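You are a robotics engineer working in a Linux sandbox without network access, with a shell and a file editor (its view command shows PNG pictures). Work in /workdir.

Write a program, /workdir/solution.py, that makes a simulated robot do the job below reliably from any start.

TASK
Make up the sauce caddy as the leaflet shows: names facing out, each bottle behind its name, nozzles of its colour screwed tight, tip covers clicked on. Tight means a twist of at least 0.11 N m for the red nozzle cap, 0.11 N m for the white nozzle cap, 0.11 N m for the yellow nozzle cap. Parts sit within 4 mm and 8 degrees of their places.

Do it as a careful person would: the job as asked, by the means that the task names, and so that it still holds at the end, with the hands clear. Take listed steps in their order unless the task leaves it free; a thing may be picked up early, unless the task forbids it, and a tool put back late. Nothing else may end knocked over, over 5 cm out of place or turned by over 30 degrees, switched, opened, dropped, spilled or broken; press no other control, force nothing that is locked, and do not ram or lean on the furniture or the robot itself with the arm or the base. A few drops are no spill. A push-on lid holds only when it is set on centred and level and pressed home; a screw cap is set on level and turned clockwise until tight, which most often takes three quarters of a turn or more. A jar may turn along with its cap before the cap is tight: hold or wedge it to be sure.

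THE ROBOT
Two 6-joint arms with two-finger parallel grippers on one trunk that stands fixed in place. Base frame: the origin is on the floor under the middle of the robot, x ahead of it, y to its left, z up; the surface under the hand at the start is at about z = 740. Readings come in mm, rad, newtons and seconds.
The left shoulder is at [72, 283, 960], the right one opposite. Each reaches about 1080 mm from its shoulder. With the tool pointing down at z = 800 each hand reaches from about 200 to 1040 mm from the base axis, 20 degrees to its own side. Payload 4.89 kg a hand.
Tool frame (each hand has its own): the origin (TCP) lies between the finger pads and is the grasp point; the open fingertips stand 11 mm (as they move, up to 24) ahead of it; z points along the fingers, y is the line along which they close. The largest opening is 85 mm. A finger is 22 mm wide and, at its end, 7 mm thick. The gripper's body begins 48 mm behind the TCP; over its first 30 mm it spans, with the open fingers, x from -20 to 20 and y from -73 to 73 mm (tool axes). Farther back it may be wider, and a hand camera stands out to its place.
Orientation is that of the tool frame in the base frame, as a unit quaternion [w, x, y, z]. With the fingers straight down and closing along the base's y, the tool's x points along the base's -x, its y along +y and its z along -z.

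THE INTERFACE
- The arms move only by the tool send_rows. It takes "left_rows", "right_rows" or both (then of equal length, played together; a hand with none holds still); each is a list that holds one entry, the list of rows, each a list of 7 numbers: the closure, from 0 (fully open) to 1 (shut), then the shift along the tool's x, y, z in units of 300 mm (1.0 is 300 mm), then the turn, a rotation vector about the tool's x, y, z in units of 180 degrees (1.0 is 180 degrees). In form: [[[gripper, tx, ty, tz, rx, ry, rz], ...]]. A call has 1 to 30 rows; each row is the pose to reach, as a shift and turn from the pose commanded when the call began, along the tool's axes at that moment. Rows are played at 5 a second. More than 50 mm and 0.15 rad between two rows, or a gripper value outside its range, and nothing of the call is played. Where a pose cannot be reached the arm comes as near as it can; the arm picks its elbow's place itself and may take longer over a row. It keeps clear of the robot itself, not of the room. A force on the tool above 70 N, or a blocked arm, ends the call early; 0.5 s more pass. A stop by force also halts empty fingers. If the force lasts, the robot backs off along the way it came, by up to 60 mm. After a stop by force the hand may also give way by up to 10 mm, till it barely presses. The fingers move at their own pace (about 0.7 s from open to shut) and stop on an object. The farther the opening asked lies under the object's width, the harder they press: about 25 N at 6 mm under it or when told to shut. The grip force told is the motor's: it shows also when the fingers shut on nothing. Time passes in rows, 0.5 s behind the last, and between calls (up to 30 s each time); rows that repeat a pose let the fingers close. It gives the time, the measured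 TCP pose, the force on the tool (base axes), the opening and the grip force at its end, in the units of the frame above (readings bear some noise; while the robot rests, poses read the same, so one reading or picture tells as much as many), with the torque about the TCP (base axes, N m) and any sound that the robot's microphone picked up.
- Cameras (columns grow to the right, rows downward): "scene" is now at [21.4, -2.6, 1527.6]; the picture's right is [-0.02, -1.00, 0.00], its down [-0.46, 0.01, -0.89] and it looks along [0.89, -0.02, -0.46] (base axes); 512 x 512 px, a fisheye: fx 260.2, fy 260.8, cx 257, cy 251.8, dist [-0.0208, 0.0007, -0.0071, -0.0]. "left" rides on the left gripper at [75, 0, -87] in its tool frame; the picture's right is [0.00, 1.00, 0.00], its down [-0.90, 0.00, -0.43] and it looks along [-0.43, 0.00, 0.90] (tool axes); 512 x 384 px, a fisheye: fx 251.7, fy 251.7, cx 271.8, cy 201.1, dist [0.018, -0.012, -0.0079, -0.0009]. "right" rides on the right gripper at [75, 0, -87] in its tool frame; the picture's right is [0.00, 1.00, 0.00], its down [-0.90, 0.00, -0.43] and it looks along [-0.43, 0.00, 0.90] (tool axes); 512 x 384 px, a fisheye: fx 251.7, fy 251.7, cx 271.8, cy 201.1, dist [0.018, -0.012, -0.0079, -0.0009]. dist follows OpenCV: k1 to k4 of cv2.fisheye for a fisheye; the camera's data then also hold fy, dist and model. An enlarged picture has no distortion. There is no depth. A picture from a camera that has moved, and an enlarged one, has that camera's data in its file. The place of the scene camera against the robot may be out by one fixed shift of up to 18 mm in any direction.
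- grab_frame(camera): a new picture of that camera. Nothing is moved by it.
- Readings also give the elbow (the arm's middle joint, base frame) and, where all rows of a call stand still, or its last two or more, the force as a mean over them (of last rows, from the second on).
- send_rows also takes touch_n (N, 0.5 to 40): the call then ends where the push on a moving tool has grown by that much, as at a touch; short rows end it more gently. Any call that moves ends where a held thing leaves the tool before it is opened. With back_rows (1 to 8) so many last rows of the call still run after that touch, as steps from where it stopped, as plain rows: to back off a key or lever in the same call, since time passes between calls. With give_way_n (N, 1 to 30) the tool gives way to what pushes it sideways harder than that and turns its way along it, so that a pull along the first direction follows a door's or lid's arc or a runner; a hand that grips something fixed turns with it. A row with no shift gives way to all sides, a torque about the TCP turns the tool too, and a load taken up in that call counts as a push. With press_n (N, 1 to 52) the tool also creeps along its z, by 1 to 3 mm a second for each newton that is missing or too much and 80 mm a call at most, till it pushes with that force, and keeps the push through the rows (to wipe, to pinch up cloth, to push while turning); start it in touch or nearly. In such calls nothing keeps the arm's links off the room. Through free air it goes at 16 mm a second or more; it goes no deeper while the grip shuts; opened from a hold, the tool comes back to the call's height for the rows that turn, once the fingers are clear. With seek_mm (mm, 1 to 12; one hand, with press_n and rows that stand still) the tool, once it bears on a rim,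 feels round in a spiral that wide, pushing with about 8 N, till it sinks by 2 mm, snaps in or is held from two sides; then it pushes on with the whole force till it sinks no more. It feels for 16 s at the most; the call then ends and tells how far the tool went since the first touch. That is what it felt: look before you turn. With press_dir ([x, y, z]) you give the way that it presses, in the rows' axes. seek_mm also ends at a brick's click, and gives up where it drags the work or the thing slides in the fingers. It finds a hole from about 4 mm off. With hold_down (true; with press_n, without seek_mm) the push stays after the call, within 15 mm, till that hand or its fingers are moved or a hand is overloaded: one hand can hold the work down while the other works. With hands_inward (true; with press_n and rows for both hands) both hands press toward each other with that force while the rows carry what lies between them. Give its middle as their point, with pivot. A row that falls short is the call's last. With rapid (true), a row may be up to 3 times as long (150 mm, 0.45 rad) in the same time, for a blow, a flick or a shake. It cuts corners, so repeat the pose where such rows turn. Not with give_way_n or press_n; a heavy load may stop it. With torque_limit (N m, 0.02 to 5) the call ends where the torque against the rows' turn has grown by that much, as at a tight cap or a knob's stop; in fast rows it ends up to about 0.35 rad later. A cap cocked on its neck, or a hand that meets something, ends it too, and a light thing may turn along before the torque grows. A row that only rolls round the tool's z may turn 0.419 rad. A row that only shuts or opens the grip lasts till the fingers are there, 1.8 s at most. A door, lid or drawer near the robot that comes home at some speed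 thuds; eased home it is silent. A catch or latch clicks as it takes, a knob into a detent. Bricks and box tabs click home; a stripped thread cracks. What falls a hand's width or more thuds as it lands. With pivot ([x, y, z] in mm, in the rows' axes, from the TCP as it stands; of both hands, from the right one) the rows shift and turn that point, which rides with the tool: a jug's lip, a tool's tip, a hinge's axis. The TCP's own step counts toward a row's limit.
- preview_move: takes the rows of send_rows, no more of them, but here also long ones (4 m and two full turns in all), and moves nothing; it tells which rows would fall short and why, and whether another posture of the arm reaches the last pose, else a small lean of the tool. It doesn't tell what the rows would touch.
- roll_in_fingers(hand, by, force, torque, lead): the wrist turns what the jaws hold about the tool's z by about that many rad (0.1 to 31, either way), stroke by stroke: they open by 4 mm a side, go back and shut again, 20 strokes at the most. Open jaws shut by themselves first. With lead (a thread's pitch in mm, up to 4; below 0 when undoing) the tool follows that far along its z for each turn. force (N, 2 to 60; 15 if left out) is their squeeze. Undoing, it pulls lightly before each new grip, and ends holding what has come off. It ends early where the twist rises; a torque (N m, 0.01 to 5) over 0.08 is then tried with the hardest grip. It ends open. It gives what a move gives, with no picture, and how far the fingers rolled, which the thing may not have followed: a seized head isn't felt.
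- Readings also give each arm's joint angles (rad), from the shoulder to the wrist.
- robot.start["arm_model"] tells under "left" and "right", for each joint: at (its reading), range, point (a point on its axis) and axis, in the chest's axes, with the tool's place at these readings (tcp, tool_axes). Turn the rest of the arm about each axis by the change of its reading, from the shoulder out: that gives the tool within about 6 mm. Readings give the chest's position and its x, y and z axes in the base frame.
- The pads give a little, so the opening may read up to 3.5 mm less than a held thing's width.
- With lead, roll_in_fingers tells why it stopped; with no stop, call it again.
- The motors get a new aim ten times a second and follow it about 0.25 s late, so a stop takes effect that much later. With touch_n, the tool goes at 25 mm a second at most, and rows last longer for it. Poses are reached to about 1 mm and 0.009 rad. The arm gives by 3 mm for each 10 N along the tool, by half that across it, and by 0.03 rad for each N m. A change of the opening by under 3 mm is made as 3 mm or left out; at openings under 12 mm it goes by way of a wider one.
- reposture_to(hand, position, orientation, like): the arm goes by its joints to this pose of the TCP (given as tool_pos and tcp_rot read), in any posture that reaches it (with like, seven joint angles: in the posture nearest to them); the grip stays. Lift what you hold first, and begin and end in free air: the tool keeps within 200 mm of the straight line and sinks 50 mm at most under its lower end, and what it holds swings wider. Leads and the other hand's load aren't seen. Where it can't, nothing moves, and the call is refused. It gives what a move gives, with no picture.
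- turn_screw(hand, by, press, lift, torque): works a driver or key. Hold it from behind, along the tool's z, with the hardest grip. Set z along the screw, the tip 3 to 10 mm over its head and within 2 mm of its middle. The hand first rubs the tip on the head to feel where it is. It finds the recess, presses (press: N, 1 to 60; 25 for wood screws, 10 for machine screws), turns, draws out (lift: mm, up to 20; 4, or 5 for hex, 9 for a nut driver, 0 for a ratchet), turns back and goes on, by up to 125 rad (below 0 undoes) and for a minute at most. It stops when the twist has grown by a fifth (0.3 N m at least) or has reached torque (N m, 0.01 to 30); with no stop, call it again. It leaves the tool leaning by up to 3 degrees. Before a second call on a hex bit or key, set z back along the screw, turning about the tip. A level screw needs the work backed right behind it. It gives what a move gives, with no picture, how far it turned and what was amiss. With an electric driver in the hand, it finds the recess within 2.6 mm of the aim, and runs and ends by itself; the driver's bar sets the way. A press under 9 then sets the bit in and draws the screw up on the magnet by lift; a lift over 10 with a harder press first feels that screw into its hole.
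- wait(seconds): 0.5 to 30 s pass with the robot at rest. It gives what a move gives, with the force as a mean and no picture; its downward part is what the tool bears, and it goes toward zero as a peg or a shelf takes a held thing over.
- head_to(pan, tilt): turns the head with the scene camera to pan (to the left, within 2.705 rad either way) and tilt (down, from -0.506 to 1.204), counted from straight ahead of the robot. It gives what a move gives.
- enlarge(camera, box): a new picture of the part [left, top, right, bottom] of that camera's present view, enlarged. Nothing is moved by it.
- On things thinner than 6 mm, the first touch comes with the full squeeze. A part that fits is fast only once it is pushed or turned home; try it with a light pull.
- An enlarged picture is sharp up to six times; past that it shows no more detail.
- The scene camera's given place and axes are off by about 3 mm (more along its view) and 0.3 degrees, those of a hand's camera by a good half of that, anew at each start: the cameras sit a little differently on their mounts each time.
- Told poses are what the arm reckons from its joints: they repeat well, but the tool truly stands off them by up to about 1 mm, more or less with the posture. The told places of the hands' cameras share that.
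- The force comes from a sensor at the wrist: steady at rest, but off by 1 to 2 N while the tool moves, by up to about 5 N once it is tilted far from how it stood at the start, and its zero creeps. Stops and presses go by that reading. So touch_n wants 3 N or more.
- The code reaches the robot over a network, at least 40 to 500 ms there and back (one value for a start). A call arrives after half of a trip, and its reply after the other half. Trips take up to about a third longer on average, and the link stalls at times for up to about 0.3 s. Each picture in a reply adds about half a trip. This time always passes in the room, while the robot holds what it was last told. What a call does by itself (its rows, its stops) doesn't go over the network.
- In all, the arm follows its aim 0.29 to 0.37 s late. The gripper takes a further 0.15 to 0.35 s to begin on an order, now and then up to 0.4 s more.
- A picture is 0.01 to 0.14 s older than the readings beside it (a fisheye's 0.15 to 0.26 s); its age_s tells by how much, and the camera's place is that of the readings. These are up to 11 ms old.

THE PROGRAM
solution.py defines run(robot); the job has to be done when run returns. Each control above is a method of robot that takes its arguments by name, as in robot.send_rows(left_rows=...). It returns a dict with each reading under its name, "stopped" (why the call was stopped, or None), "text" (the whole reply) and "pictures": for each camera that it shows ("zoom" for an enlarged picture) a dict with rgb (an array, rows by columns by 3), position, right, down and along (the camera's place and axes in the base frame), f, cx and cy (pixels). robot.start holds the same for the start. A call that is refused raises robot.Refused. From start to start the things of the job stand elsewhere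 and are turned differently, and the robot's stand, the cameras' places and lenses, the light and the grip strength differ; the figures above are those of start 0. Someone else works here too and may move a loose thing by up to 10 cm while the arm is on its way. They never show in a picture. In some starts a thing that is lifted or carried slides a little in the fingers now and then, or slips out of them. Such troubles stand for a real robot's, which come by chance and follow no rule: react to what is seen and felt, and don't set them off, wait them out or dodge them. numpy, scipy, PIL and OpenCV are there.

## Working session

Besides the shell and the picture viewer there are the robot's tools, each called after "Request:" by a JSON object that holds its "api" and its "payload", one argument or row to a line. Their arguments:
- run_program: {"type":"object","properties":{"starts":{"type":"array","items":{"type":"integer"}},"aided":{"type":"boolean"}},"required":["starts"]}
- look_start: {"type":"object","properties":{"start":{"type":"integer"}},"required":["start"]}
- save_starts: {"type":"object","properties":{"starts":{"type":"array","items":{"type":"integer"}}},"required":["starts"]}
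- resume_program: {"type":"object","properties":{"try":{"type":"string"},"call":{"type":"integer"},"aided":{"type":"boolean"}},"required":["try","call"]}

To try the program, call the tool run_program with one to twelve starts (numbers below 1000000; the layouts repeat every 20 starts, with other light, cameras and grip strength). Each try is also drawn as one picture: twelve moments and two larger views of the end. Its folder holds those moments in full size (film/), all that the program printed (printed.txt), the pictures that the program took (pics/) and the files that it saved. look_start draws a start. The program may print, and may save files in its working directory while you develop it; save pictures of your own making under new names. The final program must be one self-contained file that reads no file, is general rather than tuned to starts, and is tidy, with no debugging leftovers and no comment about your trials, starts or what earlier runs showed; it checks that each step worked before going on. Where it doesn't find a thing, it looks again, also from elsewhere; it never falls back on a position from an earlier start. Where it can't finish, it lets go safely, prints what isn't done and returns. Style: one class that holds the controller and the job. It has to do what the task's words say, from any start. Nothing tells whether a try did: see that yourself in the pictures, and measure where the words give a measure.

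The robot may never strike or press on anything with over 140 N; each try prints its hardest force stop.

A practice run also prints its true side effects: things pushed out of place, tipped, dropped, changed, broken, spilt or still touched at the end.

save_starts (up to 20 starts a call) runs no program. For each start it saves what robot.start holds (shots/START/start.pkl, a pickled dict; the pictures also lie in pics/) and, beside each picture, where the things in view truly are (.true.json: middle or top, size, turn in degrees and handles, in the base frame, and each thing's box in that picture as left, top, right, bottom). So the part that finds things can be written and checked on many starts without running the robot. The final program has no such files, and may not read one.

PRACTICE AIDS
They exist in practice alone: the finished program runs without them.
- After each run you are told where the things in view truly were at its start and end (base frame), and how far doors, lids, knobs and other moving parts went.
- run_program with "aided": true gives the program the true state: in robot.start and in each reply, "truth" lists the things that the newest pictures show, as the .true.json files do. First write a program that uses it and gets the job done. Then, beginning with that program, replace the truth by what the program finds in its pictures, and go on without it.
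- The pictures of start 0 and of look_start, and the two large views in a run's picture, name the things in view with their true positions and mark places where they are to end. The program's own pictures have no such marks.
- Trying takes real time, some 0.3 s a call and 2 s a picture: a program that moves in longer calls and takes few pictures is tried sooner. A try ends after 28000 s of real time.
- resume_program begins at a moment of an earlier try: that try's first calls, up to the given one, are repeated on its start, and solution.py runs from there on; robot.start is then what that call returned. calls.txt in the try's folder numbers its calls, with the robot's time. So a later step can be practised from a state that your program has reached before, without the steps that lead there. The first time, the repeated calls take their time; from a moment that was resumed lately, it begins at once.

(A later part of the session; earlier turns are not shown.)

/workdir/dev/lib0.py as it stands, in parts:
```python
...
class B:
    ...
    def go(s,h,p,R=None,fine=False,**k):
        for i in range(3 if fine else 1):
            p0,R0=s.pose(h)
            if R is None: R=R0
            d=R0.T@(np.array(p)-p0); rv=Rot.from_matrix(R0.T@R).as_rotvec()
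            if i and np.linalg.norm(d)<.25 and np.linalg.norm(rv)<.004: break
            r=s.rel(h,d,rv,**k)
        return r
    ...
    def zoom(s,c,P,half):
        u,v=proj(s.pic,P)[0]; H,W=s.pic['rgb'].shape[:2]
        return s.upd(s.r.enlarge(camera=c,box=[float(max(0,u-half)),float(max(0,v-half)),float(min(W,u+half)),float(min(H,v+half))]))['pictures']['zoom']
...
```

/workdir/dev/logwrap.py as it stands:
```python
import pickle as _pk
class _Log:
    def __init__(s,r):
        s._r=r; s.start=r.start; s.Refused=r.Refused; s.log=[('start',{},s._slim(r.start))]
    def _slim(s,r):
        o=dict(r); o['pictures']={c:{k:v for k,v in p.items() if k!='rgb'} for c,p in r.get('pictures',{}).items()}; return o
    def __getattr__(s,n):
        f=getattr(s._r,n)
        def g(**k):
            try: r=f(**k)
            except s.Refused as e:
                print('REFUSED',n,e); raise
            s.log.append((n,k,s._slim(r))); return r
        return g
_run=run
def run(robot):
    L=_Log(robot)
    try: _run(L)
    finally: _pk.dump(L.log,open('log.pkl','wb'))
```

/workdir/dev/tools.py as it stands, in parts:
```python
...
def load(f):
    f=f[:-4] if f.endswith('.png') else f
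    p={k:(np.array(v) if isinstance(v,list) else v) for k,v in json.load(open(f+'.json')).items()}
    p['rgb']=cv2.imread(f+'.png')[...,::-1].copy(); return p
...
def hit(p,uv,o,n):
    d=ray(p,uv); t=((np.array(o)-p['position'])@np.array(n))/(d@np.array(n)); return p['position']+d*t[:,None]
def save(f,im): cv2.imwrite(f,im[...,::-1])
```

View /workdir/v/m.png

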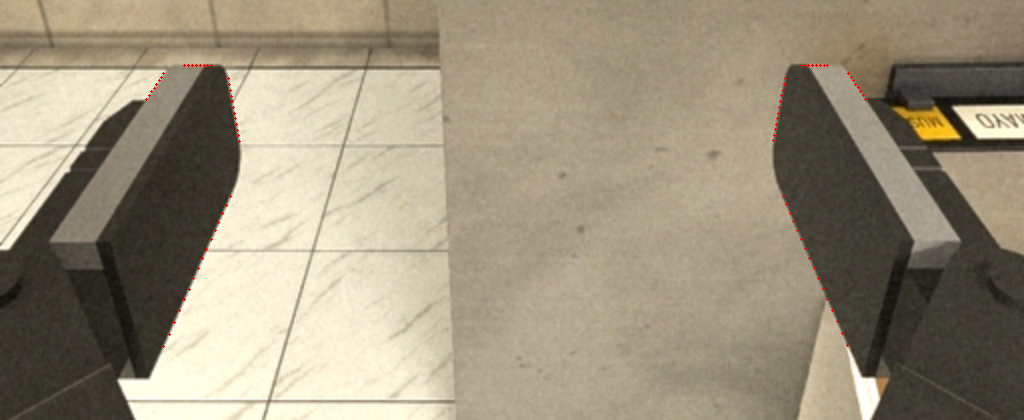

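```bash
cd /workdir; mkdir -p src; cat > src/a_geom.py <<'E'
"""Make up the sauce caddy: name strip, bottles, nozzle caps, tip covers, in the leaflet's order.

Lengths are in mm and angles in degrees unless a name says otherwise. A pose is a 4 x 4 matrix.
"""
import itertools

import cv2
import numpy as np
from scipy.spatial.transform import Rotation

HANDS = ("right", "left")
COLOURS = ("red", "white", "yellow")
UP = np.array([0.0, 0.0, 1.0])


# ------------------------------------------------------------------ poses

def pose_at(xyz=(0, 0, 0), yaw=0.0, pitch=0.0):
    cy, sy = np.cos(np.radians(yaw)), np.sin(np.radians(yaw))
    cp, sp = np.cos(np.radians(pitch)), np.sin(np.radians(pitch))
    return np.array([[cy * cp, -sy, cy * sp, xyz[0]], [sy * cp, cy, sy * sp, xyz[1]],
                     [-sp, 0, cp, xyz[2]], [0, 0, 0, 1.0]])


def tool_at(xyz, yaw=0.0, tilt=0.0):
    """Fingers down and closing level. Tilt swings the fingertips toward the heading yaw; the camera is behind."""
    return pose_at(xyz, yaw, 180.0 - tilt)


def yaw_of(pose):
    return np.degrees(np.arctan2(-pose[0, 1], pose[1, 1]))


def tilt_of(tool):
    ahead = pose_at(yaw=yaw_of(tool))[:3, 0]
    return np.degrees(np.arctan2(tool[:3, 2] @ ahead, -tool[2, 2]))


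def lean_of(pose):
    return np.degrees(np.arccos(np.clip(pose[2, 2], -1, 1)))


def wrap(angle):
    return (angle + 180.0) % 360.0 - 180.0


def apply(pose, points):
    return np.asarray(points, float) @ pose[:3, :3].T + pose[:3, 3]


def shifted(pose, by):
    return pose_at(by) @ pose


def nudge(step):
    """Pose of a shift and a rotation vector (rad)."""
    pose = pose_at(step[:3])
    pose[:3, :3] = Rotation.from_rotvec(step[3:]).as_matrix()
    return pose


def step_of(pose):
    return np.r_[pose[:3, 3], Rotation.from_matrix(pose[:3, :3]).as_rotvec()]


inv = np.linalg.inv
norm = np.linalg.norm


# ------------------------------------------------------------------ shapes of the parts
# A shape has convex "solids" (point clouds) and further "edges" (rows of point and tangent).

def ring(radius, z, count=36, x=0.0):
    angle = np.arange(count) * 2 * np.pi / count
    return np.c_[x + radius * np.cos(angle), radius * np.sin(angle), np.full(count, float(z))]


def lathe(*profile):
    return np.vstack([ring(radius, z) for z, radius in profile])


def lattice(xs, ys, zs):
    return np.array(list(itertools.product(xs, ys, zs)), float)


def line(start, end, count):
    start, end = np.array(start, float), np.array(end, float)
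    return np.c_[np.linspace(start, end, count), np.tile((end - start) / norm(end - start), (count, 1))]


def circle(radius, z, count=36, x=0.0):
    return np.c_[ring(radius, z, count, x), np.cross(UP, ring(1.0, 0, count))]

E
cat > src/c_vision.py <<'E'

# ------------------------------------------------------------------ pictures
# A view is a picture without distortion: "camera" (pose: right, down, along), f, centre and rgb.

def make_view(picture, camera):
    rgb = cv2.GaussianBlur(picture["rgb"].astype(np.float32), (0, 0), 0.9)
    total = rgb.sum(2) + 30.0
    tones = np.dstack([0.3 * np.log(total), (rgb[..., 0] - rgb[..., 1]) / total * 1.5,
                       (rgb[..., 1] - rgb[..., 2]) / total * 1.5])
    return {"camera": camera, "f": picture["f"], "centre": np.array([picture["cx"], picture["cy"]]),
            "rgb": rgb, "tones": tones.astype(np.float32)}


def camera_of(picture):
    camera = pose_at(picture["position"])
    camera[:3, :3] = Rotation.from_matrix(np.c_[picture["right"], picture["down"], picture["along"]]).as_matrix()
    return camera


def project(view, points):
    local = (np.asarray(points, float) - view["camera"][:3, 3]) @ view["camera"][:3, :3]
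    return view["centre"] + view["f"] * local[..., :2] / np.maximum(local[..., 2:], 1.0)


def sample(image, pixels):
    pixels = np.asarray(pixels, np.float32)
    return cv2.remap(image, pixels[..., 0], pixels[..., 1], cv2.INTER_LINEAR)


def hull(pixels):
    """Indices of the corners of the convex outline, and the outward normal of each side."""
    corners = cv2.convexHull(pixels.astype(np.float32), returnPoints=False)[:, 0]
    sides = np.roll(pixels[corners], -1, 0) - pixels[corners]
    return corners, np.c_[sides[:, 1], -sides[:, 0]] / (norm(sides, axis=1, keepdims=True) + 1e-9)


def outside_by(pixels, cloud):
    corners, normals = hull(cloud)
    return (pixels @ normals.T - (cloud[corners] * normals).sum(1)).max(1)


def contour(view, shape, pose, blockers=()):
    """Points of the shape's visible edges (in its own frame), their pixels and normals, and the visible share."""
    clouds = [project(view, apply(pose, solid)) for solid in shape["solids"]]
    spacing = max(2.5, np.ptp(np.vstack(clouds), axis=0).sum() / 80) if clouds else 0
    points, normals = [], []
    for solid, cloud in zip(shape["solids"], clouds):
        corners, outward = hull(cloud)
        loop = np.r_[corners, corners[0]]
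        run = np.r_[0, np.cumsum(norm(np.diff(cloud[loop], axis=0), axis=1))]
        at = np.arange(spacing / 2, run[-1], spacing)
        found = np.c_[tuple(np.interp(at, run, solid[loop, k]) for k in range(3))]
        pixels = project(view, apply(pose, found))
        free = np.ones(len(at), bool)
        for other in clouds:
            if other is not cloud:
                free &= outside_by(pixels, other) > 1.0
        points.append(found[free])
        normals.append(outward[np.searchsorted(run, at) - 1][free])
    if "edges" in shape:
        start, tangent = shape["edges"][:, :3], shape["edges"][:, 3:]
        along = project(view, apply(pose, start + 0.2 * tangent)) - project(view, apply(pose, start))
        points.append(start)
        normals.append(np.c_[along[:, 1], -along[:, 0]] / (norm(along, axis=1, keepdims=True) + 1e-9))
    points, normals = np.vstack(points), np.vstack(normals)
    world, eye = apply(pose, points), view["camera"][:3, 3]
    pixels = project(view, world)
    seen = ((pixels > 4) & (pixels < np.array(view["rgb"].shape[1::-1]) - 5)).all(1)
    for blocker in blockers:
        if ((blocker - eye) @ view["camera"][:3, 2]).min() > 5:
            behind = norm(world - eye, axis=1) > norm(blocker - eye, axis=1).min()
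            seen &= ~behind | (outside_by(pixels, project(view, blocker)) > 3)
    return points[seen], pixels[seen], normals[seen], seen.mean()


def edge_offsets(view, pixels, normals, reach):
    """How far along each normal the clearest edge lies, and whether there is one."""
    steps = np.arange(-reach - 1.5, reach + 1.6, 0.5)
    profile = sample(view["tones"], pixels[:, None] + normals[:, None] * steps[:, None])
    slope, steps = norm(profile[:, 4:] - profile[:, :-4], axis=2), steps[2:-2]
    before, middle, after = slope[:, :-2], slope[:, 1:-1], slope[:, 2:]
    peaks = middle * (middle >= before) * (middle >= after) * (1 - 0.5 * (steps[1:-1] / reach) ** 2)
    pick = np.arange(len(pixels)), peaks.argmax(1)
    bend = np.minimum(before[pick] - 2 * middle[pick] + after[pick], -1e-9)
    return steps[1:-1][pick[1]] + 0.25 * (before[pick] - after[pick]) / bend, peaks[pick] > 0.014


def best_shift(view, pixels, normals, reach):
    """Shift in the picture, within reach, that lays the contour best on edges, and the share of it that then does."""
    if "slopes" not in view:
        small = cv2.pyrDown(view["tones"])
        across, down = (cv2.Sobel(small, cv2.CV_32F, *order) / 4 for order in ((1, 0), (0, 1)))
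        slopes = [norm(across * np.cos(a) + down * np.sin(a), axis=2) for a in np.arange(8) * np.pi / 8]
        view["slopes"] = [cv2.dilate((s * s / (s * s + 0.04 ** 2)).astype(np.float32), np.ones((3, 3))) + 0.3 * np.minimum(s, 0.3)
                          for s in slopes]
    half = int(reach / 2) + 1
    padded = [np.pad(s, half + 1) for s in view["slopes"]]
    bins = np.round(np.arctan2(normals[:, 1], normals[:, 0]) * 8 / np.pi).astype(int) % 8
    score = sum(padded[b][v + 1:v + 2 * half + 2, u + 1:u + 2 * half + 2]
                for b, (u, v) in zip(bins, np.round(pixels / 2).astype(int))) / len(pixels)
    row, column = np.unravel_index(score.argmax(), score.shape)
    return 2.0 * np.array([column - half, row - half]), score.max()


def pixel_rates(view, pose, points, freedoms):
    """Pixel motion of the points for a unit of each freedom (rows of shift and turn in the shape's frame)."""
    here = project(view, apply(pose, points))
    return np.stack([(project(view, apply(pose @ nudge(f * 1e-3), points)) - here) * 1e3 for f in freedoms], -1)


def align(view, shape, pose, freedoms, search, blockers=()):
    """Slide the shape by up to search mm to where its contour matches; the first two freedoms do the sliding."""
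    score = 0.0
    for reach in (search, search / 3):
        points, pixels, normals, _ = contour(view, shape, pose, blockers)
        if len(points) < 12:
            return pose, 0.0
        scale = view["f"] / norm(apply(pose, points.mean(0)) - view["camera"][:3, 3])
        shift, score = best_shift(view, pixels, normals, min(200, reach * scale))
        rates = pixel_rates(view, pose, points, freedoms[:2]).mean(0)
        pose = pose @ nudge(np.linalg.lstsq(rates, shift, rcond=0.05)[0] @ freedoms[:2])
    return pose, score


def refine(views, shape, pose, freedoms, blockers=(), reaches=(9, 6, 4, 3, 2.5, 2.5)):
    """Fit the pose to the edges in the views. Each freedom is scaled to how far it is expected to go.

    Returns the pose and the share of the visible contour that lies on an edge.
    """
    moved, match = np.zeros(len(freedoms)), 0.0
    for reach in reaches:
        rates, offsets, clear = [], [], []
        for view in views:
            points, pixels, normals, _ = contour(view, shape, pose, blockers)
            if len(points) >= 12:
                offset, found = edge_offsets(view, pixels, normals, reach)
                rates.append(np.einsum("nk,nkf->nf", normals, pixel_rates(view, pose, points, freedoms)))
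                offsets.append(offset)
                clear.append(found)
        if not rates:
            return pose, 0.0
        rates, offsets, clear = np.vstack(rates), np.concatenate(offsets), np.concatenate(clear)
        step = np.zeros(len(freedoms))
        for width in np.linspace(reach, max(0.7, reach / 4), 5):
            weighted = rates.T * clear / (1 + ((offsets - rates @ step) / width) ** 2) ** 2
            step = np.linalg.solve(weighted @ rates + np.eye(len(step)), weighted @ offsets - moved)
        pose, moved = pose @ nudge(step @ freedoms), moved + step
        match = np.mean(clear & (np.abs(offsets - rates @ step) < 1.5))
    return pose, match


def freedoms_of(pose, shifts=(), turns=(), about=None):
    """Freedoms of a shape at pose from shifts (mm) and turns (degrees, about a point) given in the base frame."""
    back = pose[:3, :3].T
    pivot = np.zeros(3) if about is None else apply(inv(pose), about)
    turns = [back @ np.radians(turn) for turn in turns]
    return np.array([np.r_[back @ shift, 0, 0, 0] for shift in shifts] + [np.r_[np.cross(pivot, t), t] for t in turns])


def calibrate(picture, mount):
    """The hand camera's true pose in the tool frame, from the outline of the open finger pads."""
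    view = make_view(picture, mount)
    turns = np.degrees(0.003) * mount[:3, :3].T
    freedoms = freedoms_of(np.eye(4), 2.5 * mount[:3, :3].T, turns, mount[:3, 3])
    starts = [align(view, OPEN_PADS, pose_at(depth * mount[:3, 2]), freedoms, 9) for depth in (-6, -3, 0, 3, 6)]
    pose, match = max((refine([view], OPEN_PADS, start, freedoms) for start, _ in starts), key=lambda fit: fit[1])
    return inv(pose) @ mount, match

E
cat > src/b_shapes.py <<'E'

OPEN_PADS = {"solids": [], "edges": np.vstack([
    part for s in (-1, 1) for part in (
        line((-11, s * 42.6, -22), (-11, s * 42.6, 4), 24), line((-6, s * 42.6, 11.1), (6, s * 42.6, 11.1), 14),
        line((11, s * 49.1, -1), (11, s * 49.1, 5), 8), line((9.4, s * 44, 9.5), (9.4, s * 48, 9.5), 8))])}
E
cat > dev/vt.py <<'E'
import sys,glob,pickle; sys.path.insert(0,'/workdir/dev')
import numpy as np
from tools import load,save
np.set_printoptions(precision=2,suppress=True,linewidth=170)
for _f in sorted(glob.glob('/workdir/src/[a-d]_*.py')): exec(compile(open(_f).read(),_f,'exec'))
NOM=pose_at((75,0,-87),0,-25.5)@pose_at(yaw=90)
def draw(view,items,gain=1.2):
    im=np.clip(view['rgb']*gain,0,255).astype(np.uint8).copy()
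    for it in items:
        for u,v in contour(view,*it)[1]: im[int(round(v)),int(round(u))]=(0,255,255)
    return im
E
cat > dev/t1.py <<'E'
from vt import *
import time
out=[]
for i in range(20):
    d=glob.glob(f'runs/00[56]_start{i}')[0]; Z=sorted(glob.glob(d+'/pics/*zoom.png'))
    for z in Z[2:]:
        t=time.time(); m,q=calibrate(load(z),NOM); e=step_of(inv(NOM)@m); out.append(np.r_[e[:3],np.degrees(e[3:]),q])
out=np.array(out); print(out.mean(0),out.std(0),np.sort(out[:,6])[:8],out[6],out[7],out[8],time.time()-t)
E
python3 dev/t1.py
```

```text
[ 0.07  0.2   0.42  0.    0.02 -0.01  0.98] [0.93 0.99 2.28 0.02 0.04 0.07 0.03] [0.91 0.91 0.93 0.93 0.94 0.94 0.94 0.94] [ 1.06 -0.6   1.97  0.02  0.01 -0.09  0.97] [ 0.71 -0.26 -3.05 -0.02  0.05  0.03  0.99] [-0.12  2.24  6.4   0.05 -0.07 -0.01  0.99] 0.08096837997436523
```

```bash
cd /workdir; cat > dev/t2.py <<'E'
from vt import *
from scipy.optimize import least_squares
Z=sorted(glob.glob('runs/005_start3/pics/*zoom.png'))
corr={h:inv(NOM)@calibrate(load(z),NOM)[0] for h,z in zip(('left','right'),Z[2:])}
Z=sorted(glob.glob('runs/004_start3/pics/*zoom.png'))
def V(i,h): p=load(Z[i]); return make_view(p,camera_of(p)@corr[h])
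def fitgeom(views,mk,g,pose,fre,name):
    g=np.array(g,float); x=np.r_[g,np.zeros(len(fre))]; n=len(g)
    pose,_=align(views[0],mk(g),pose,fre,8)
    for reach in (10,8,5,3,3,2.5):
        T=pose@nudge(x[n:]@fre); obs=[]
        for v in views:
            P,uv,N,_=contour(v,mk(x[:n]),T); o,ok=edge_offsets(v,uv,N,reach); obs.append(((uv+N*o[:,None])[ok],N[ok]))
        def res(x):
            T=pose@nudge(x[n:]@fre); sh=mk(x[:n]); r=[]
            for v,(uv,N) in zip(views,obs):
                if sh['solids']: r.append(np.min([outside_by(uv,project(v,apply(T,s))) for s in sh['solids']],0))
                else:
                    e=project(v,apply(T,sh['edges'][:,:3])); j=((uv[:,None]-e[None])**2).sum(2).argmin(1); r.append(((uv-e[j])*N).sum(1))
            return np.r_[np.concatenate(r),(x[:n]-g)*.3,x[n:]*.3]
        s=least_squares(res,x,loss='cauchy',f_scale=.6,diff_step=None); x=s.x
    T=pose@nudge(x[n:]@fre); print(name,x[:n],'at',T[:3,3],'yaw',round(yaw_of(T),2),'res',np.median(np.abs(s.fun)).round(2))
    return [draw(v,[(mk(x[:n]),T)]) for v in views]
X,Y=np.eye(3)[:2]
ims=[]
T=pose_at((439,-397,740))
ims+=fitgeom([V(7,'right'),V(8,'right')],lambda g:{'solids':[lathe((0,g[0]),(g[1],g[0]),(g[1]+.8,g[0]-.8)),lathe((g[1],g[2]),(g[3],g[4])),lathe((g[3],g[4]),(g[6]-1.5,g[5]),(g[6],g[7]))]},[21,19,8,35,4.2,4,47,3],T,freedoms_of(T,[3*X,3*Y,.5*UP]),'cap')[:1]
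T=pose_at((522,-376,747),-63,90)@pose_at((0,0,-9.5))
for fl in (0,180):
  T=pose_at((522,-376,747),-63+fl,90)@pose_at((0,0,-9.5))
  im=fitgeom([V(9,'right'),V(10,'right'),V(11,'right')],lambda g:{'solids':[lathe((0,g[0]-.5),(.5,g[0]),(g[1],g[0]),(g[2],g[3]))]},[7,16,19,4.7],T,freedoms_of(T,[3*X,3*Y,.5*UP],[5*UP]),'cover')[2:]
  ims+=im
T=pose_at((744,308,740))
ims+=fitgeom([V(i,'left') for i in (19,20,21,22)],lambda g:{'solids':[lathe((0,g[0]-g[6]),(g[6],g[0]),(g[1],g[0]),(g[2],g[3])),lathe((g[2],g[3]),(g[4]-1,g[3]),(g[4],g[5]))]},[25,116,128,17,142,16,2],T,freedoms_of(T,[3*X,3*Y,.5*UP]),'bottle')[1:]
T=pose_at((631,-2.3,740),-94)
for h,I in (('right',range(7)),('left',range(12,19))):
  vs=[V(i,h) for i in I]
  fitgeom(vs,lambda g:{'solids':[],'edges':np.vstack([circle(g[0],49,72,x=k*g[1]) for k in (-1,0,1)])},[26,72],T,freedoms_of(T,[3*X,3*Y,5*UP],[5*UP]),'holes')
  sh={'solids':[],'edges':np.vstack([circle(25.85,49,36,x=k*72) for k in (-1,0,1)])}
  for v in vs:
    fr=freedoms_of(T,[3*X,3*Y,3*UP],[3*UP]); P,q=refine([v],sh,T,fr); print('   ',P[:3,3],round(yaw_of(P),2),round(q,2))
save('v/m.png',cv2.resize(np.vstack([np.hstack(ims[:3]),np.hstack(ims[3:6])]),None,fx=.8,fy=.8,interpolation=cv2.INTER_AREA))
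E
python3 dev/t2.py
```

```text
cap [20.71 16.32  8.   35.    3.87  3.96 47.11  2.48] at [ 438.23 -396.86  739.42] yaw -0.0 res 0.4
cover [ 7.02 15.28 18.16  4.88] at [ 517.49 -366.68  746.65] yaw -62.63 res 0.48
cover [ 7.01 17.81 18.95  3.62] at [ 525.76 -382.69  746.68] yaw 117.3 res 0.5
bottle [ 24.94 116.14 127.86  16.83 141.9   16.03   4.24] at [743.47 308.65 740.24] yaw -0.0 res 0.57
holes [25.39 71.53] at [631.03  -0.86 741.17] yaw -94.36 res 0.62
    [632.21  -0.89 738.13] -94.33 1.0
    [631.11  -0.63 738.65] -94.28 0.99
    [630.91   0.18 738.4 ] -94.39 1.0
    [630.54   0.33 738.08] -94.27 0.98
    [631.7   -2.37 737.98] -94.23 0.99
    [630.18  -2.12 737.36] -94.28 0.98
    [632.37  -1.18 738.16] -94.3 1.0
holes [25.51 71.65] at [630.96  -1.63 741.19] yaw -94.28 res 0.37
    [631.87  -1.7  738.9 ] -94.24 1.0
    [630.86  -1.53 739.51] -94.26 1.0
    [630.92  -0.74 739.25] -94.35 1.0
    [631.    -1.43 738.86] -94.26 0.98
    [631.44  -2.49 738.43] -94.28 0.99
    [630.56  -1.85 738.89] -94.26 1.0
    [632.13  -1.84 738.83] -94.31 1.0
```

```bash
cd /workdir; cat > dev/t3.py <<'E'
from vt import *
from scipy.optimize import least_squares
F=[load(z) for z in sorted(glob.glob('runs/005_start3/pics/*zoom.png'))[2:]]
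Z=sorted(glob.glob('runs/004_start3/pics/*zoom.png'))
pics=[[load(Z[i]) for i in I] for I in (range(12,19),range(7))]
def shape(g):
    r,pitch,L,W=g
    e=[circle(r,0,48,x=k*pitch) for k in (-1,0,1)]
    for s in (-1,1): e+=[line((-100,s*W,0),(100,s*W,0),20),line((s*L,-35,0),(s*L,35,0),12)]
    return {'solids':[],'edges':np.vstack(e)}
fv=[make_view(p,NOM) for p in F]; cv=[[make_view(p,camera_of(p)) for p in P] for P in pics]
def adj(v,e):
    w=dict(v); w['camera']=v['camera']@nudge(e[:6]); w['f']=v['f']*(1+e[6]); return w
for usef in (1e5,100):
  x=np.r_[25.6,71.8,114.5,39.7,631,-1.5,789,-94.3,np.zeros(3),np.concatenate([np.r_[step_of(inv(NOM)@calibrate(p,NOM)[0]),0] for p in F])]
  def items(x):
    for h in (0,1):
        e=x[11+7*h:18+7*h]
        yield adj(fv[h],e),OPEN_PADS,np.eye(4),3.
        for v in cv[h]: yield adj(v,e),shape(x[:4]),pose_at(x[4:7]+h*x[8:11],x[7]),.5
  for reach in (6,4,3,2.5):
    obs=[]
    for v,sh,T,w in items(x):
        E=sh['edges']; uv=project(v,apply(T,E[:,:3])); t=project(v,apply(T,E[:,:3]+.2*E[:,3:]))-uv; N=np.c_[t[:,1],-t[:,0]]/norm(t,axis=1,keepdims=True)
        o,ok=edge_offsets(v,uv,N,reach); obs.append((uv+N*o[:,None],N,ok))
    def res(x,sep=False):
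        r=[(((project(v,apply(T,sh['edges'][:,:3]))-uv)*N).sum(1))[ok]*(1 if sep else w) for (v,sh,T,w),(uv,N,ok) in zip(items(x),obs)]
        return r if sep else np.concatenate(r+[x[[17,24]]*usef,x[8:11]*.3])
    x=least_squares(res,x,loss='soft_l1',f_scale=.4,x_scale='jac').x
  print('geom',x[:4],'pose',x[4:8],'armoff',x[8:11])
  for h in (0,1): e=x[11+7*h:18+7*h]; print(e[:3],np.degrees(e[3:6]),round(e[6],4))
  print([round(float(np.median(np.abs(r))),2) for r in res(x,True)])
E
python3 dev/t3.py
```

```text
geom [ 25.58  71.89 114.75  39.94] pose [630.78  -1.47 789.37 -94.26] armoff [-0.37  0.52 -1.03]
[ 0.9  -0.41  1.92] [ 0.13  0.07 -0.12] -0.0
[ 0.7   0.26 -3.21] [0.26 0.05 0.04] 0.0
[0.06, 0.23, 0.24, 0.17, 0.22, 0.18, 0.16, 0.25, 0.08, 0.26, 0.39, 0.6, 0.62, 0.18, 0.26, 0.34]
geom [ 25.5   71.68 114.44  39.83] pose [630.78  -1.48 789.47 -94.26] armoff [-0.35  0.53 -1.3 ]
[ 0.91 -0.35  1.46] [ 0.15  0.07 -0.12] 0.0039
[ 0.7   0.4  -4.06] [0.32 0.05 0.04] 0.0066
[0.07, 0.22, 0.29, 0.15, 0.23, 0.17, 0.16, 0.25, 0.08, 0.28, 0.38, 0.6, 0.61, 0.18, 0.28, 0.3]
```

View /workdir/v/m.png

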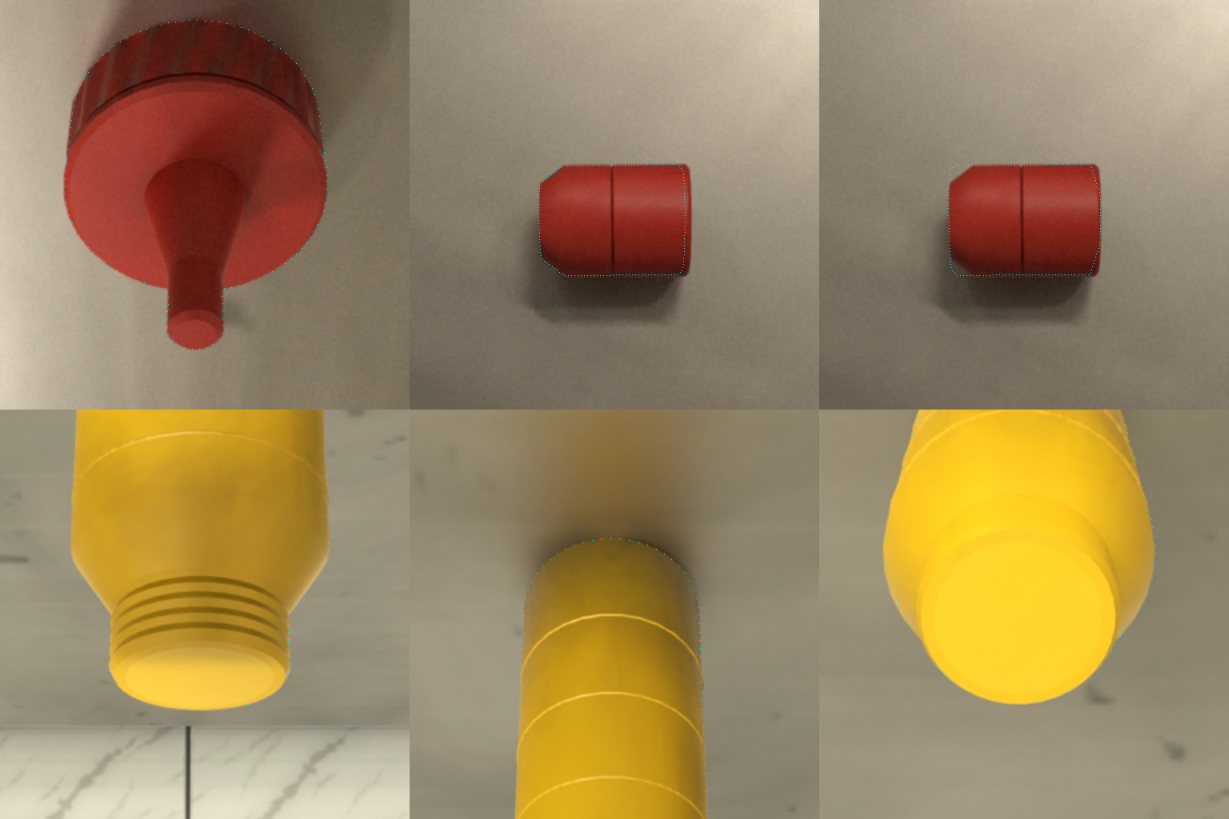

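```bash
cd /workdir; cat > src/b_shapes.py <<'E'

CADDY_HEIGHT, LEDGE_HEIGHT, CLIP_HEIGHT = 49.0, 10.0, 40.0
HOLE_PITCH, HOLE_RADIUS, HOLE_FLOOR = 72.0, 25.65, 10.0
STRIP_HEIGHT, STRIP_ON_REST, LABEL_PITCH = 55.0, 8.0, 67.3
BOTTLE_HEIGHT, CAP_HEIGHT, COVER_HEIGHT, COVER_RADIUS = 142.0, 47.0, 19.0, 7.0


def rims(holes):
    return np.vstack([circle(HOLE_RADIUS, CADDY_HEIGHT, x=HOLE_PITCH * k) for k in holes])


# The caddy, the strip, its rest and the leaflet: x runs left to right as seen from the front, y to the back.
CADDY = {"solids": [lattice((-114.8, 114.8), (-39.9, 39.9), (0, CADDY_HEIGHT)),
                    lattice((-114.8, 114.8), (-49.5, 0), (0, LEDGE_HEIGHT)),
                    lattice((-113.5, -97), (-49.3, -40), (LEDGE_HEIGHT, CLIP_HEIGHT)),
                    lattice((97, 113.5), (-49.3, -40), (LEDGE_HEIGHT, CLIP_HEIGHT))],
         "edges": rims((-1, 0, 1))}
BOARD = {"solids": [lattice((-104, 104), (-2, 2), (0, STRIP_HEIGHT))]}
STRIP = {**BOARD, "edges": np.vstack([
    part for x in (-LABEL_PITCH, 0, LABEL_PITCH) for part in (
        line((x - 24, -2, 45.3), (x + 24, -2, 45.3), 10),
        line((x - 28.3, -2, 20), (x - 28.3, -2, 42), 8), line((x + 28.3, -2, 20), (x + 28.3, -2, 42), 8))])}
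REST = {"solids": [lattice((-65, 65), (-25, 25), (0, 8)), lattice((-65, 65), (-12, 12), (8, 26))]}
LEAFLET = {"solids": [np.vstack([lattice((-210, 210), (0, 193), (0,)), lattice((-210, 210), (96,), (265,))])]}
BOTTLE = {"solids": [lathe((0, 22), (3, 25), (116, 25), (128, 16.9)), lathe((128, 16.9), (141, 16.9), (BOTTLE_HEIGHT, 16))]}
CAP = {"solids": [lathe((0, 20.8), (16.2, 20.8), (17, 20)), lathe((17, 8), (35, 4)),
                  lathe((35, 4), (45.5, 4), (CAP_HEIGHT, 2.6))]}
COVER = {"solids": [lathe((0, 6.5), (0.5, COVER_RADIUS), (16, COVER_RADIUS), (COVER_HEIGHT, 4.8))]}
OPEN_PADS = {"solids": [], "edges": np.vstack([
    part for s in (-1, 1) for part in (
        line((-11, s * 42.6, -22), (-11, s * 42.6, 4), 24), line((-6, s * 42.6, 11.1), (6, s * 42.6, 11.1), 14),
        line((11, s * 49.1, -1), (11, s * 49.1, 5), 8), line((9.4, s * 44, 9.5), (9.4, s * 48, 9.5), 8))])}


def tip_ahead(opening):
    """How far the fingertips stand ahead of the TCP: they swing forward as they close."""
    return 11.1 + 57.2 * (np.cos(np.arcsin((opening / 2 - 5.1) / 57.2)) - np.cos(np.arcsin(37.5 / 57.2))) * 0.945


def finger_solids(opening):
    inner, tip = opening / 2, tip_ahead(opening)
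    solids = [lattice((-20, 20), (-38, 38), (-48, -70))]
    for s in (-1, 1):
        solids.append(lattice((-11, 11), (s * inner, s * (inner + 7)), (tip, tip - 38)))
        solids.append(np.vstack([lattice((-8, 8), (s * (inner + 7), s * (inner + 13)), (tip - 17,)),
                                 lattice((-19, 19), (s * (inner + 1), s * (inner + 27)), (tip - 45,)),
                                 lattice((-19, 19), (s * 10, s * 70), (-68,))]))
    return solids

E
cat > dev/x0.py <<'E'
# ---- experiment scaffold
X,Y=np.eye(3)[:2]
class B:
    def __init__(s,robot,cal=None):
        s.r=robot; s.st=robot.start; s.g={h:0. for h in HANDS}; s.T={}; s.upd(robot.start)
        s.nom=pose_at((75,0,-87),0,-25.5)@pose_at(yaw=90)
        s.mount=cal or {}
        s.lens=dict(f=251.7,cx=271.8,cy=201.1)
    def upd(s,r):
        if 'left_tool_pos' in r: s.st=r
        for t in r.get('truth',[]) or []: s.T[t['name']]=t
        return r
    def tool(s,h):
        q=s.st[h+'_tcp_rot']; T=pose_at(s.st[h+'_tool_pos']); T[:3,:3]=Rotation.from_quat(q[1:]+q[:1]).as_matrix(); return T
    def rows(s,h,steps,**k):
        rows=[[float(s.g[h]),*(x[:3]/300).tolist(),*(x[3:]/np.pi).tolist()] for x in steps]
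        r=s.upd(s.r.send_rows(**{h+'_rows':[rows]},**k)); return r
    def go(s,h,T,step=40,hold=1,fine=0,**k):
        for i in range(1+fine):
            d=step_of(inv(s.tool(h))@T)
            if i and norm(d[:3])<.2 and norm(d[3:])<.002: break
            n=int(max(1,np.ceil(norm(d[:3])/step),np.ceil(norm(d[3:])/.14)))
            r=s.rows(h,[d*min(j,n)/n for j in range(1,n+1+hold)],**k)
        return r
    def by(s,h,d,**k): return s.go(h,shifted(s.tool(h),d),**k)
    def grip(s,h,w):
        s.g[h]=1-w/85; return s.rows(h,[np.zeros(6)]*2)
    def cal(s,h):
        p=s.r.enlarge(camera=h,box=[152,143,392,383])['pictures']['zoom']; s.mount[h],q=calibrate(p,s.nom); print('cal',h,q,s.mount[h].round(5).tolist())
    def look(s,h,P,rad):
        l=apply(inv(s.tool(h)@s.nom),P); th=np.arctan2(norm(l[:2]),l[2]); u,v=np.array([271.8,201.1])+251.7*th*l[:2]/norm(l[:2])
        half=max(42,251.7*np.arctan(rad/norm(l)))
        p=s.upd(s.r.enlarge(camera=h,box=[float(max(0,u-half)),float(max(0,v-half)),float(min(512,u+half)),float(min(384,v+half))]))['pictures']['zoom']
        C=camera_of(p)@inv(s.nom); C[:3,3]=s.tool(h)[:3,3]
        return make_view(p,C@s.mount[h])
    def blockers(s,h): return [apply(s.tool(h),c) for c in finger_solids(s.st[h+'_grip_width'])]
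    def fit(s,h,shape,T,rad,mid,shifts=(3*X,3*Y),turns=(),search=8,v=None,bl=(),about=None):
        v=v or s.look(h,apply(T,mid),rad); bl=s.blockers(h)+list(bl); fr=freedoms_of(T,shifts,turns,about)
        if search: T,_=align(v,shape,T,fr,search,bl)
        T,q=refine([v],shape,T,fr,bl); print('  fit',T[:3,3].round(2),'yaw %.2f lean %.2f q %.2f'%(yaw_of(T),lean_of(T),q)); s.v=v
        return T
    def say(s,tag,h):
        r=s.st
        extra=[l for l in r['text'].split('\n') if not l.startswith(('left_','right_','chest','head','time_s')) and 'joints allow' not in l]
        print(tag,r['time_s'],r[h+'_tool_pos'],'yaw %.1f'%yaw_of(s.tool(h)),'F',r[h+'_contact_force'],'T',r[h+'_ft_torque'],'w',r[h+'_grip_width'],r[h+'_grip_force'],*extra)
    def foot(s,n): return np.r_[s.T[n]['centre'][:2],740]
    def scene(s,P,half=42):
        p=s.r.grab_frame(camera='scene')['pictures']['scene']; l=apply(inv(camera_of(p)),P); th=np.arctan2(norm(l[:2]),l[2]); u,v=np.array([p['cx'],p['cy']])+p['f']*th*l[:2]/norm(l[:2])
        s.upd(s.r.enlarge(camera='scene',box=[float(u-half),float(v-half),float(u+half),float(v+half)]))
E
cat > dev/x1.py <<'E'
def run(robot):
    b=B(robot)
    b.go('left',tool_at([450,650,1120])); b.go('right',tool_at([450,-650,1120])); robot.head_to(pan=0,tilt=.75)
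    for h in HANDS: b.cal(h)
    h='left'; a=b.T['sauce caddy']['yaw']
    C=pose_at(b.foot('sauce caddy'),a)@pose_at((0,5,0))
    Bo=pose_at(b.foot('red sauce bottle'))
    b.go(h,tool_at(Bo[:3,3]+[0,0,200]))
    Bo=b.fit(h,BOTTLE,Bo,75,(0,0,100))
    b.go(h,tool_at(Bo[:3,3]+[0,0,105]),step=20,fine=1); b.say('at',h)
    b.grip(h,0); b.say('grip',h)
    H=inv(b.tool(h))@Bo
    b.by(h,[0,0,170],step=20); b.say('lift',h)
    hole=apply(C,(-72,0,49))
    b.go(h,tool_at(hole+[0,0,225],a+90),step=25)
    b.go(h,tool_at(hole+[0,0,135],a+90),step=25,fine=1)
    Bo=b.fit(h,BOTTLE,b.tool(h)@H,75,(0,0,70),shifts=(X,Y,2*UP),turns=(X,Y),about=b.tool(h)[:3,3],search=0)
    H=inv(b.tool(h))@Bo
    C=b.fit(h,{'solids':[],'edges':rims([-1,0])},C,75,(-40,0,49),turns=(UP,),bl=[apply(Bo,c) for c in BOTTLE['solids']],v=b.v,search=0)
    hole=apply(C,(-72,0,49))
    b.by(h,hole+[0,0,4]-Bo[:3,3],step=10,fine=2); b.say('over',h)
    b.by(h,[0,0,-50],step=4,touch_n=5); b.say('in',h)
    b.upd(robot.wait(seconds=.5)); b.say('wait',h); print((b.tool(h)@H)[:3,3])
    b.scene(hole+[0,0,100],60)
    b.grip(h,70); b.by(h,[0,0,150]); b.go(h,tool_at([450,650,1120]))
    h='right'
    K=pose_at(b.foot('red nozzle cap'))
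    b.go(h,tool_at(K[:3,3]+[0,0,250])); b.go(h,tool_at(K[:3,3]+[0,0,90]))
    K=b.fit(h,CAP,K,35,(0,0,20))
    b.go(h,tool_at(K[:3,3]+[0,0,24]),step=20,fine=1); b.grip(h,0); b.say('cap',h)
    H=inv(b.tool(h))@K
    b.by(h,[0,0,260],step=25)
    b.fit(h,CAP,b.tool(h)@H,35,(0,0,20),shifts=(X,Y,2*UP),turns=(X,Y),about=b.tool(h)[:3,3],search=0); print((b.tool(h)@H)[:3,3])
    b.go(h,tool_at(hole+[0,0,230],120),step=25)
    b.go(h,tool_at(hole+[0,0,175],120),step=25,fine=1)
    Bo=pose_at(hole-[0,0,39])
    Bo=b.fit(h,BOTTLE,Bo,55,(0,0,120),shifts=(X,Y,3*UP),search=0,bl=[apply(b.tool(h)@H,c) for c in CAP['solids']])
    b.by(h,apply(Bo,(0,0,146))-(b.tool(h)@H)[:3,3],step=10,fine=2); b.say('over',h)
    b.by(h,[0,0,-22],step=2,touch_n=4); b.say('on',h); print((b.tool(h)@H)[:3,3])
    b.scene(hole+[0,0,130],42)
E
cat > mk.sh <<'E'
#!/bin/bash
# mk.sh exp : experiment build
cat src/a_*.py src/b_*.py src/c_*.py dev/x0.py dev/$1.py dev/logwrap.py > solution.py
E
chmod +x mk.sh; ./mk.sh x1; python3 -c "
import sys; sys.path.insert(0,'dev')
from vt import *
print([round(tip_ahead(w),1) for w in (0,4,14,34,42,50,70,85)])"
```

```text
[np.float64(24.1), np.float64(24.3), np.float64(24.3), np.float64(23.2), np.float64(22.2), np.float64(21.0), np.float64(16.4), np.float64(11.2)]
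```

Request:
{"api": "run_program", "payload": {
  "starts": [3],
  "aided": true
}}

```text
start 3: the program ran to its end; ended at 70 s after 43 calls; force stops 0; side effects: caddy ketchup nozzle is still touched; picture: runs/007_start3/film.png
truly, at the start (base frame, mm): sauce caddy middle [626.0, -2.0, 764.0], turned -94.0 degrees; name strip middle [711.0, -317.0, 775.0], turned -89.0 degrees; red sauce bottle middle [606.0, 443.0, 811.0], turned 31.0 degrees; white sauce bottle middle [477.0, 114.0, 811.0], turned 0.0 degrees; yellow sauce bottle middle [744.0, 308.0, 811.0], turned -96.0 degrees; red nozzle cap middle [439.0, -397.0, 763.0], turned -45.0 degrees; red tip cover middle [522.0, -376.0, 747.0], turned -63.0 degrees; white nozzle cap middle [437.0, -7.0, 763.0], turned 31.0 degrees; white tip cover middle [572.0, -194.0, 747.0], turned -54.0 degrees; yellow nozzle cap middle [783.0, -191.0, 763.0], turned 135.0 degrees; yellow tip cover middle [651.0, -276.0, 747.0], turned -96.0 degrees; drying rest middle [711.0, -317.0, 753.0], turned -89.0 degrees; leaflet middle [985.0, -181.0, 873.0], turned -90.0 degrees
truly, at the end (base frame, mm): sauce caddy middle [626.0, -2.0, 764.0], turned -94.0 degrees; name strip middle [711.0, -317.0, 775.0], turned -89.0 degrees; red sauce bottle middle [637.0, 70.0, 820.0], turned 27.0 degrees; white sauce bottle middle [477.0, 114.0, 811.0], turned 0.0 degrees; yellow sauce bottle middle [744.0, 308.0, 811.0], turned -96.0 degrees; red nozzle cap middle [637.0, 70.0, 907.0], turned 75.0 degrees; red tip cover middle [522.0, -376.0, 747.0], turned -63.0 degrees; white nozzle cap middle [437.0, -7.0, 763.0], turned 31.0 degrees; white tip cover middle [572.0, -194.0, 747.0], turned -54.0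 degrees; yellow nozzle cap middle [783.0, -191.0, 763.0], turned 135.0 degrees; yellow tip cover middle [651.0, -276.0, 747.0], turned -96.0 degrees; drying rest middle [711.0, -317.0, 753.0], turned -89.0 degrees; leaflet middle [985.0, -181.0, 873.0], turned -90.0 degrees
cal right 0.9907407407407407 [[-3e-05, -0.90248, -0.43072, 76.54474], [1.0, -0.00049, 0.00097, 0.68573], [-0.00109, -0.43072, 0.90248, -89.63978], [0.0, 0.0, 0.0, 1.0]]
cal left 0.9722222222222222 [[0.00151, -0.90257, -0.43055, 74.72269], [1.0, 0.00163, 9e-05, 1.07187], [0.00062, -0.43055, 0.90257, -84.91074], [0.0, 0.0, 0.0, 1.0]]
  fit [605.34 443.51 740.  ] yaw -0.00 lean 0.00 q 0.90
at 14.0 [605.3, 443.7, 845.1] yaw -0.0 F [0.0, -0.4, 0.4] T [0.04, 0.0, 0.0] w 85.2 0.1
grip 16.4 [605.3, 443.5, 845.1] yaw -0.0 F [0.0, -0.7, 0.0] T [0.07, -0.01, 0.0] w 49.5 20.7
lift 19.1 [605.3, 443.4, 1015.3] yaw 0.0 F [-0.3, -0.3, -3.3] T [0.02, -0.04, -0.01] w 49.5 20.6
  fit [636.9   68.93 818.33] yaw -4.13 lean 0.36 q 0.97
  fit [631.54  -2.03 740.  ] yaw -94.41 lean 0.00 q 1.00
over 30.2 [636.7, 69.5, 899.5] yaw -4.1 F [-0.4, -0.2, -2.9] T [0.01, -0.06, 0.0] w 49.5 20.7
in 33.6 [637.0, 69.7, 854.4] yaw -4.1 F [0.4, -0.5, -1.3] T [0.03, 0.01, 0.0] w 49.5 20.6 stopped in row 14 (left hand): the force on the tool changed by as much as was asked; the commanded pose now lies on the row's line, as far along as the tool got
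wait 34.7 [637.0, 69.7, 854.5] yaw -4.1 F [-0.3, -0.3, -1.8] T [0.03, -0.03, 0.0] w 49.5 21.0
[637.49597033  69.83010283 748.42700695]
  fit [ 438.99 -396.65  740.  ] yaw -0.00 lean 0.00 q 0.90
cap 52.4 [438.9, -397.0, 763.9] yaw -0.0 F [0.5, 0.6, 0.3] T [-0.09, 0.07, 0.02] w 41.1 20.6
  fit [ 438.23 -396.68  999.62] yaw -0.00 lean 0.27 q 0.93
[ 437.98655641 -396.39867563 1000.20075485]
  fit [636.37  70.75 748.39] yaw -0.00 lean 0.00 q 0.73
over 67.9 [636.7, 71.3, 918.6] yaw 119.9 F [0.6, 0.0, 0.4] T [0.0, 0.09, 0.02] w 41.1 20.6
on 70.1 [636.8, 70.5, 907.1] yaw 119.9 F [0.7, -0.5, 1.8] T [0.03, 0.18, 0.01] w 41.1 20.4 stopped in row 8 (right hand): the force on the tool changed by as much as was asked; the commanded pose now lies on the row's line, as far along as the tool got
[636.33095757  70.35762641 883.20225531]
```

```bash
cd /workdir; cat > dev/x2.py <<'E'
def run(robot):
    b=B(robot); h='right'; b.g[h]=1
    def tr(): return [(b.T[n]['centre'],b.T[n]['yaw']) for n in ('red sauce bottle','red nozzle cap') if n in b.T]
    def s2(t):
        r=b.st; extra=[l for l in r['text'].split('\n') if not l.startswith(('left_','right_','chest','head','time_s')) and 'joints allow' not in l]
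        print(t,r[h+'_tool_pos'][2],'%.0f'%yaw_of(b.tool(h)),r[h+'_contact_force'],r[h+'_ft_torque'][2],tr(),*extra)
    b.upd(robot.grab_frame(camera='scene'))
    for i in range(9):
        b.rows(h,[np.r_[0,0,0,0,0,np.radians(30*min(j,3)/3)] for j in range(1,6)],press_n=6); s2(i)
    for k in range(2):
        b.grip(h,52); s2('open')
        b.rows(h,[np.r_[0,0,0,0,0,np.radians(-270*j/14)] for j in range(1,15)]); b.grip(h,0); s2('shut')
        for i in range(9):
            b.rows(h,[np.r_[0,0,0,0,0,np.radians(30*min(j,3)/3)] for j in range(1,6)],press_n=6 if k==0 else 6+3*i,torque_limit=.3); s2(i)
            if b.st['stopped']: return
E
./mk.sh x2
```

```text
(no output)
```

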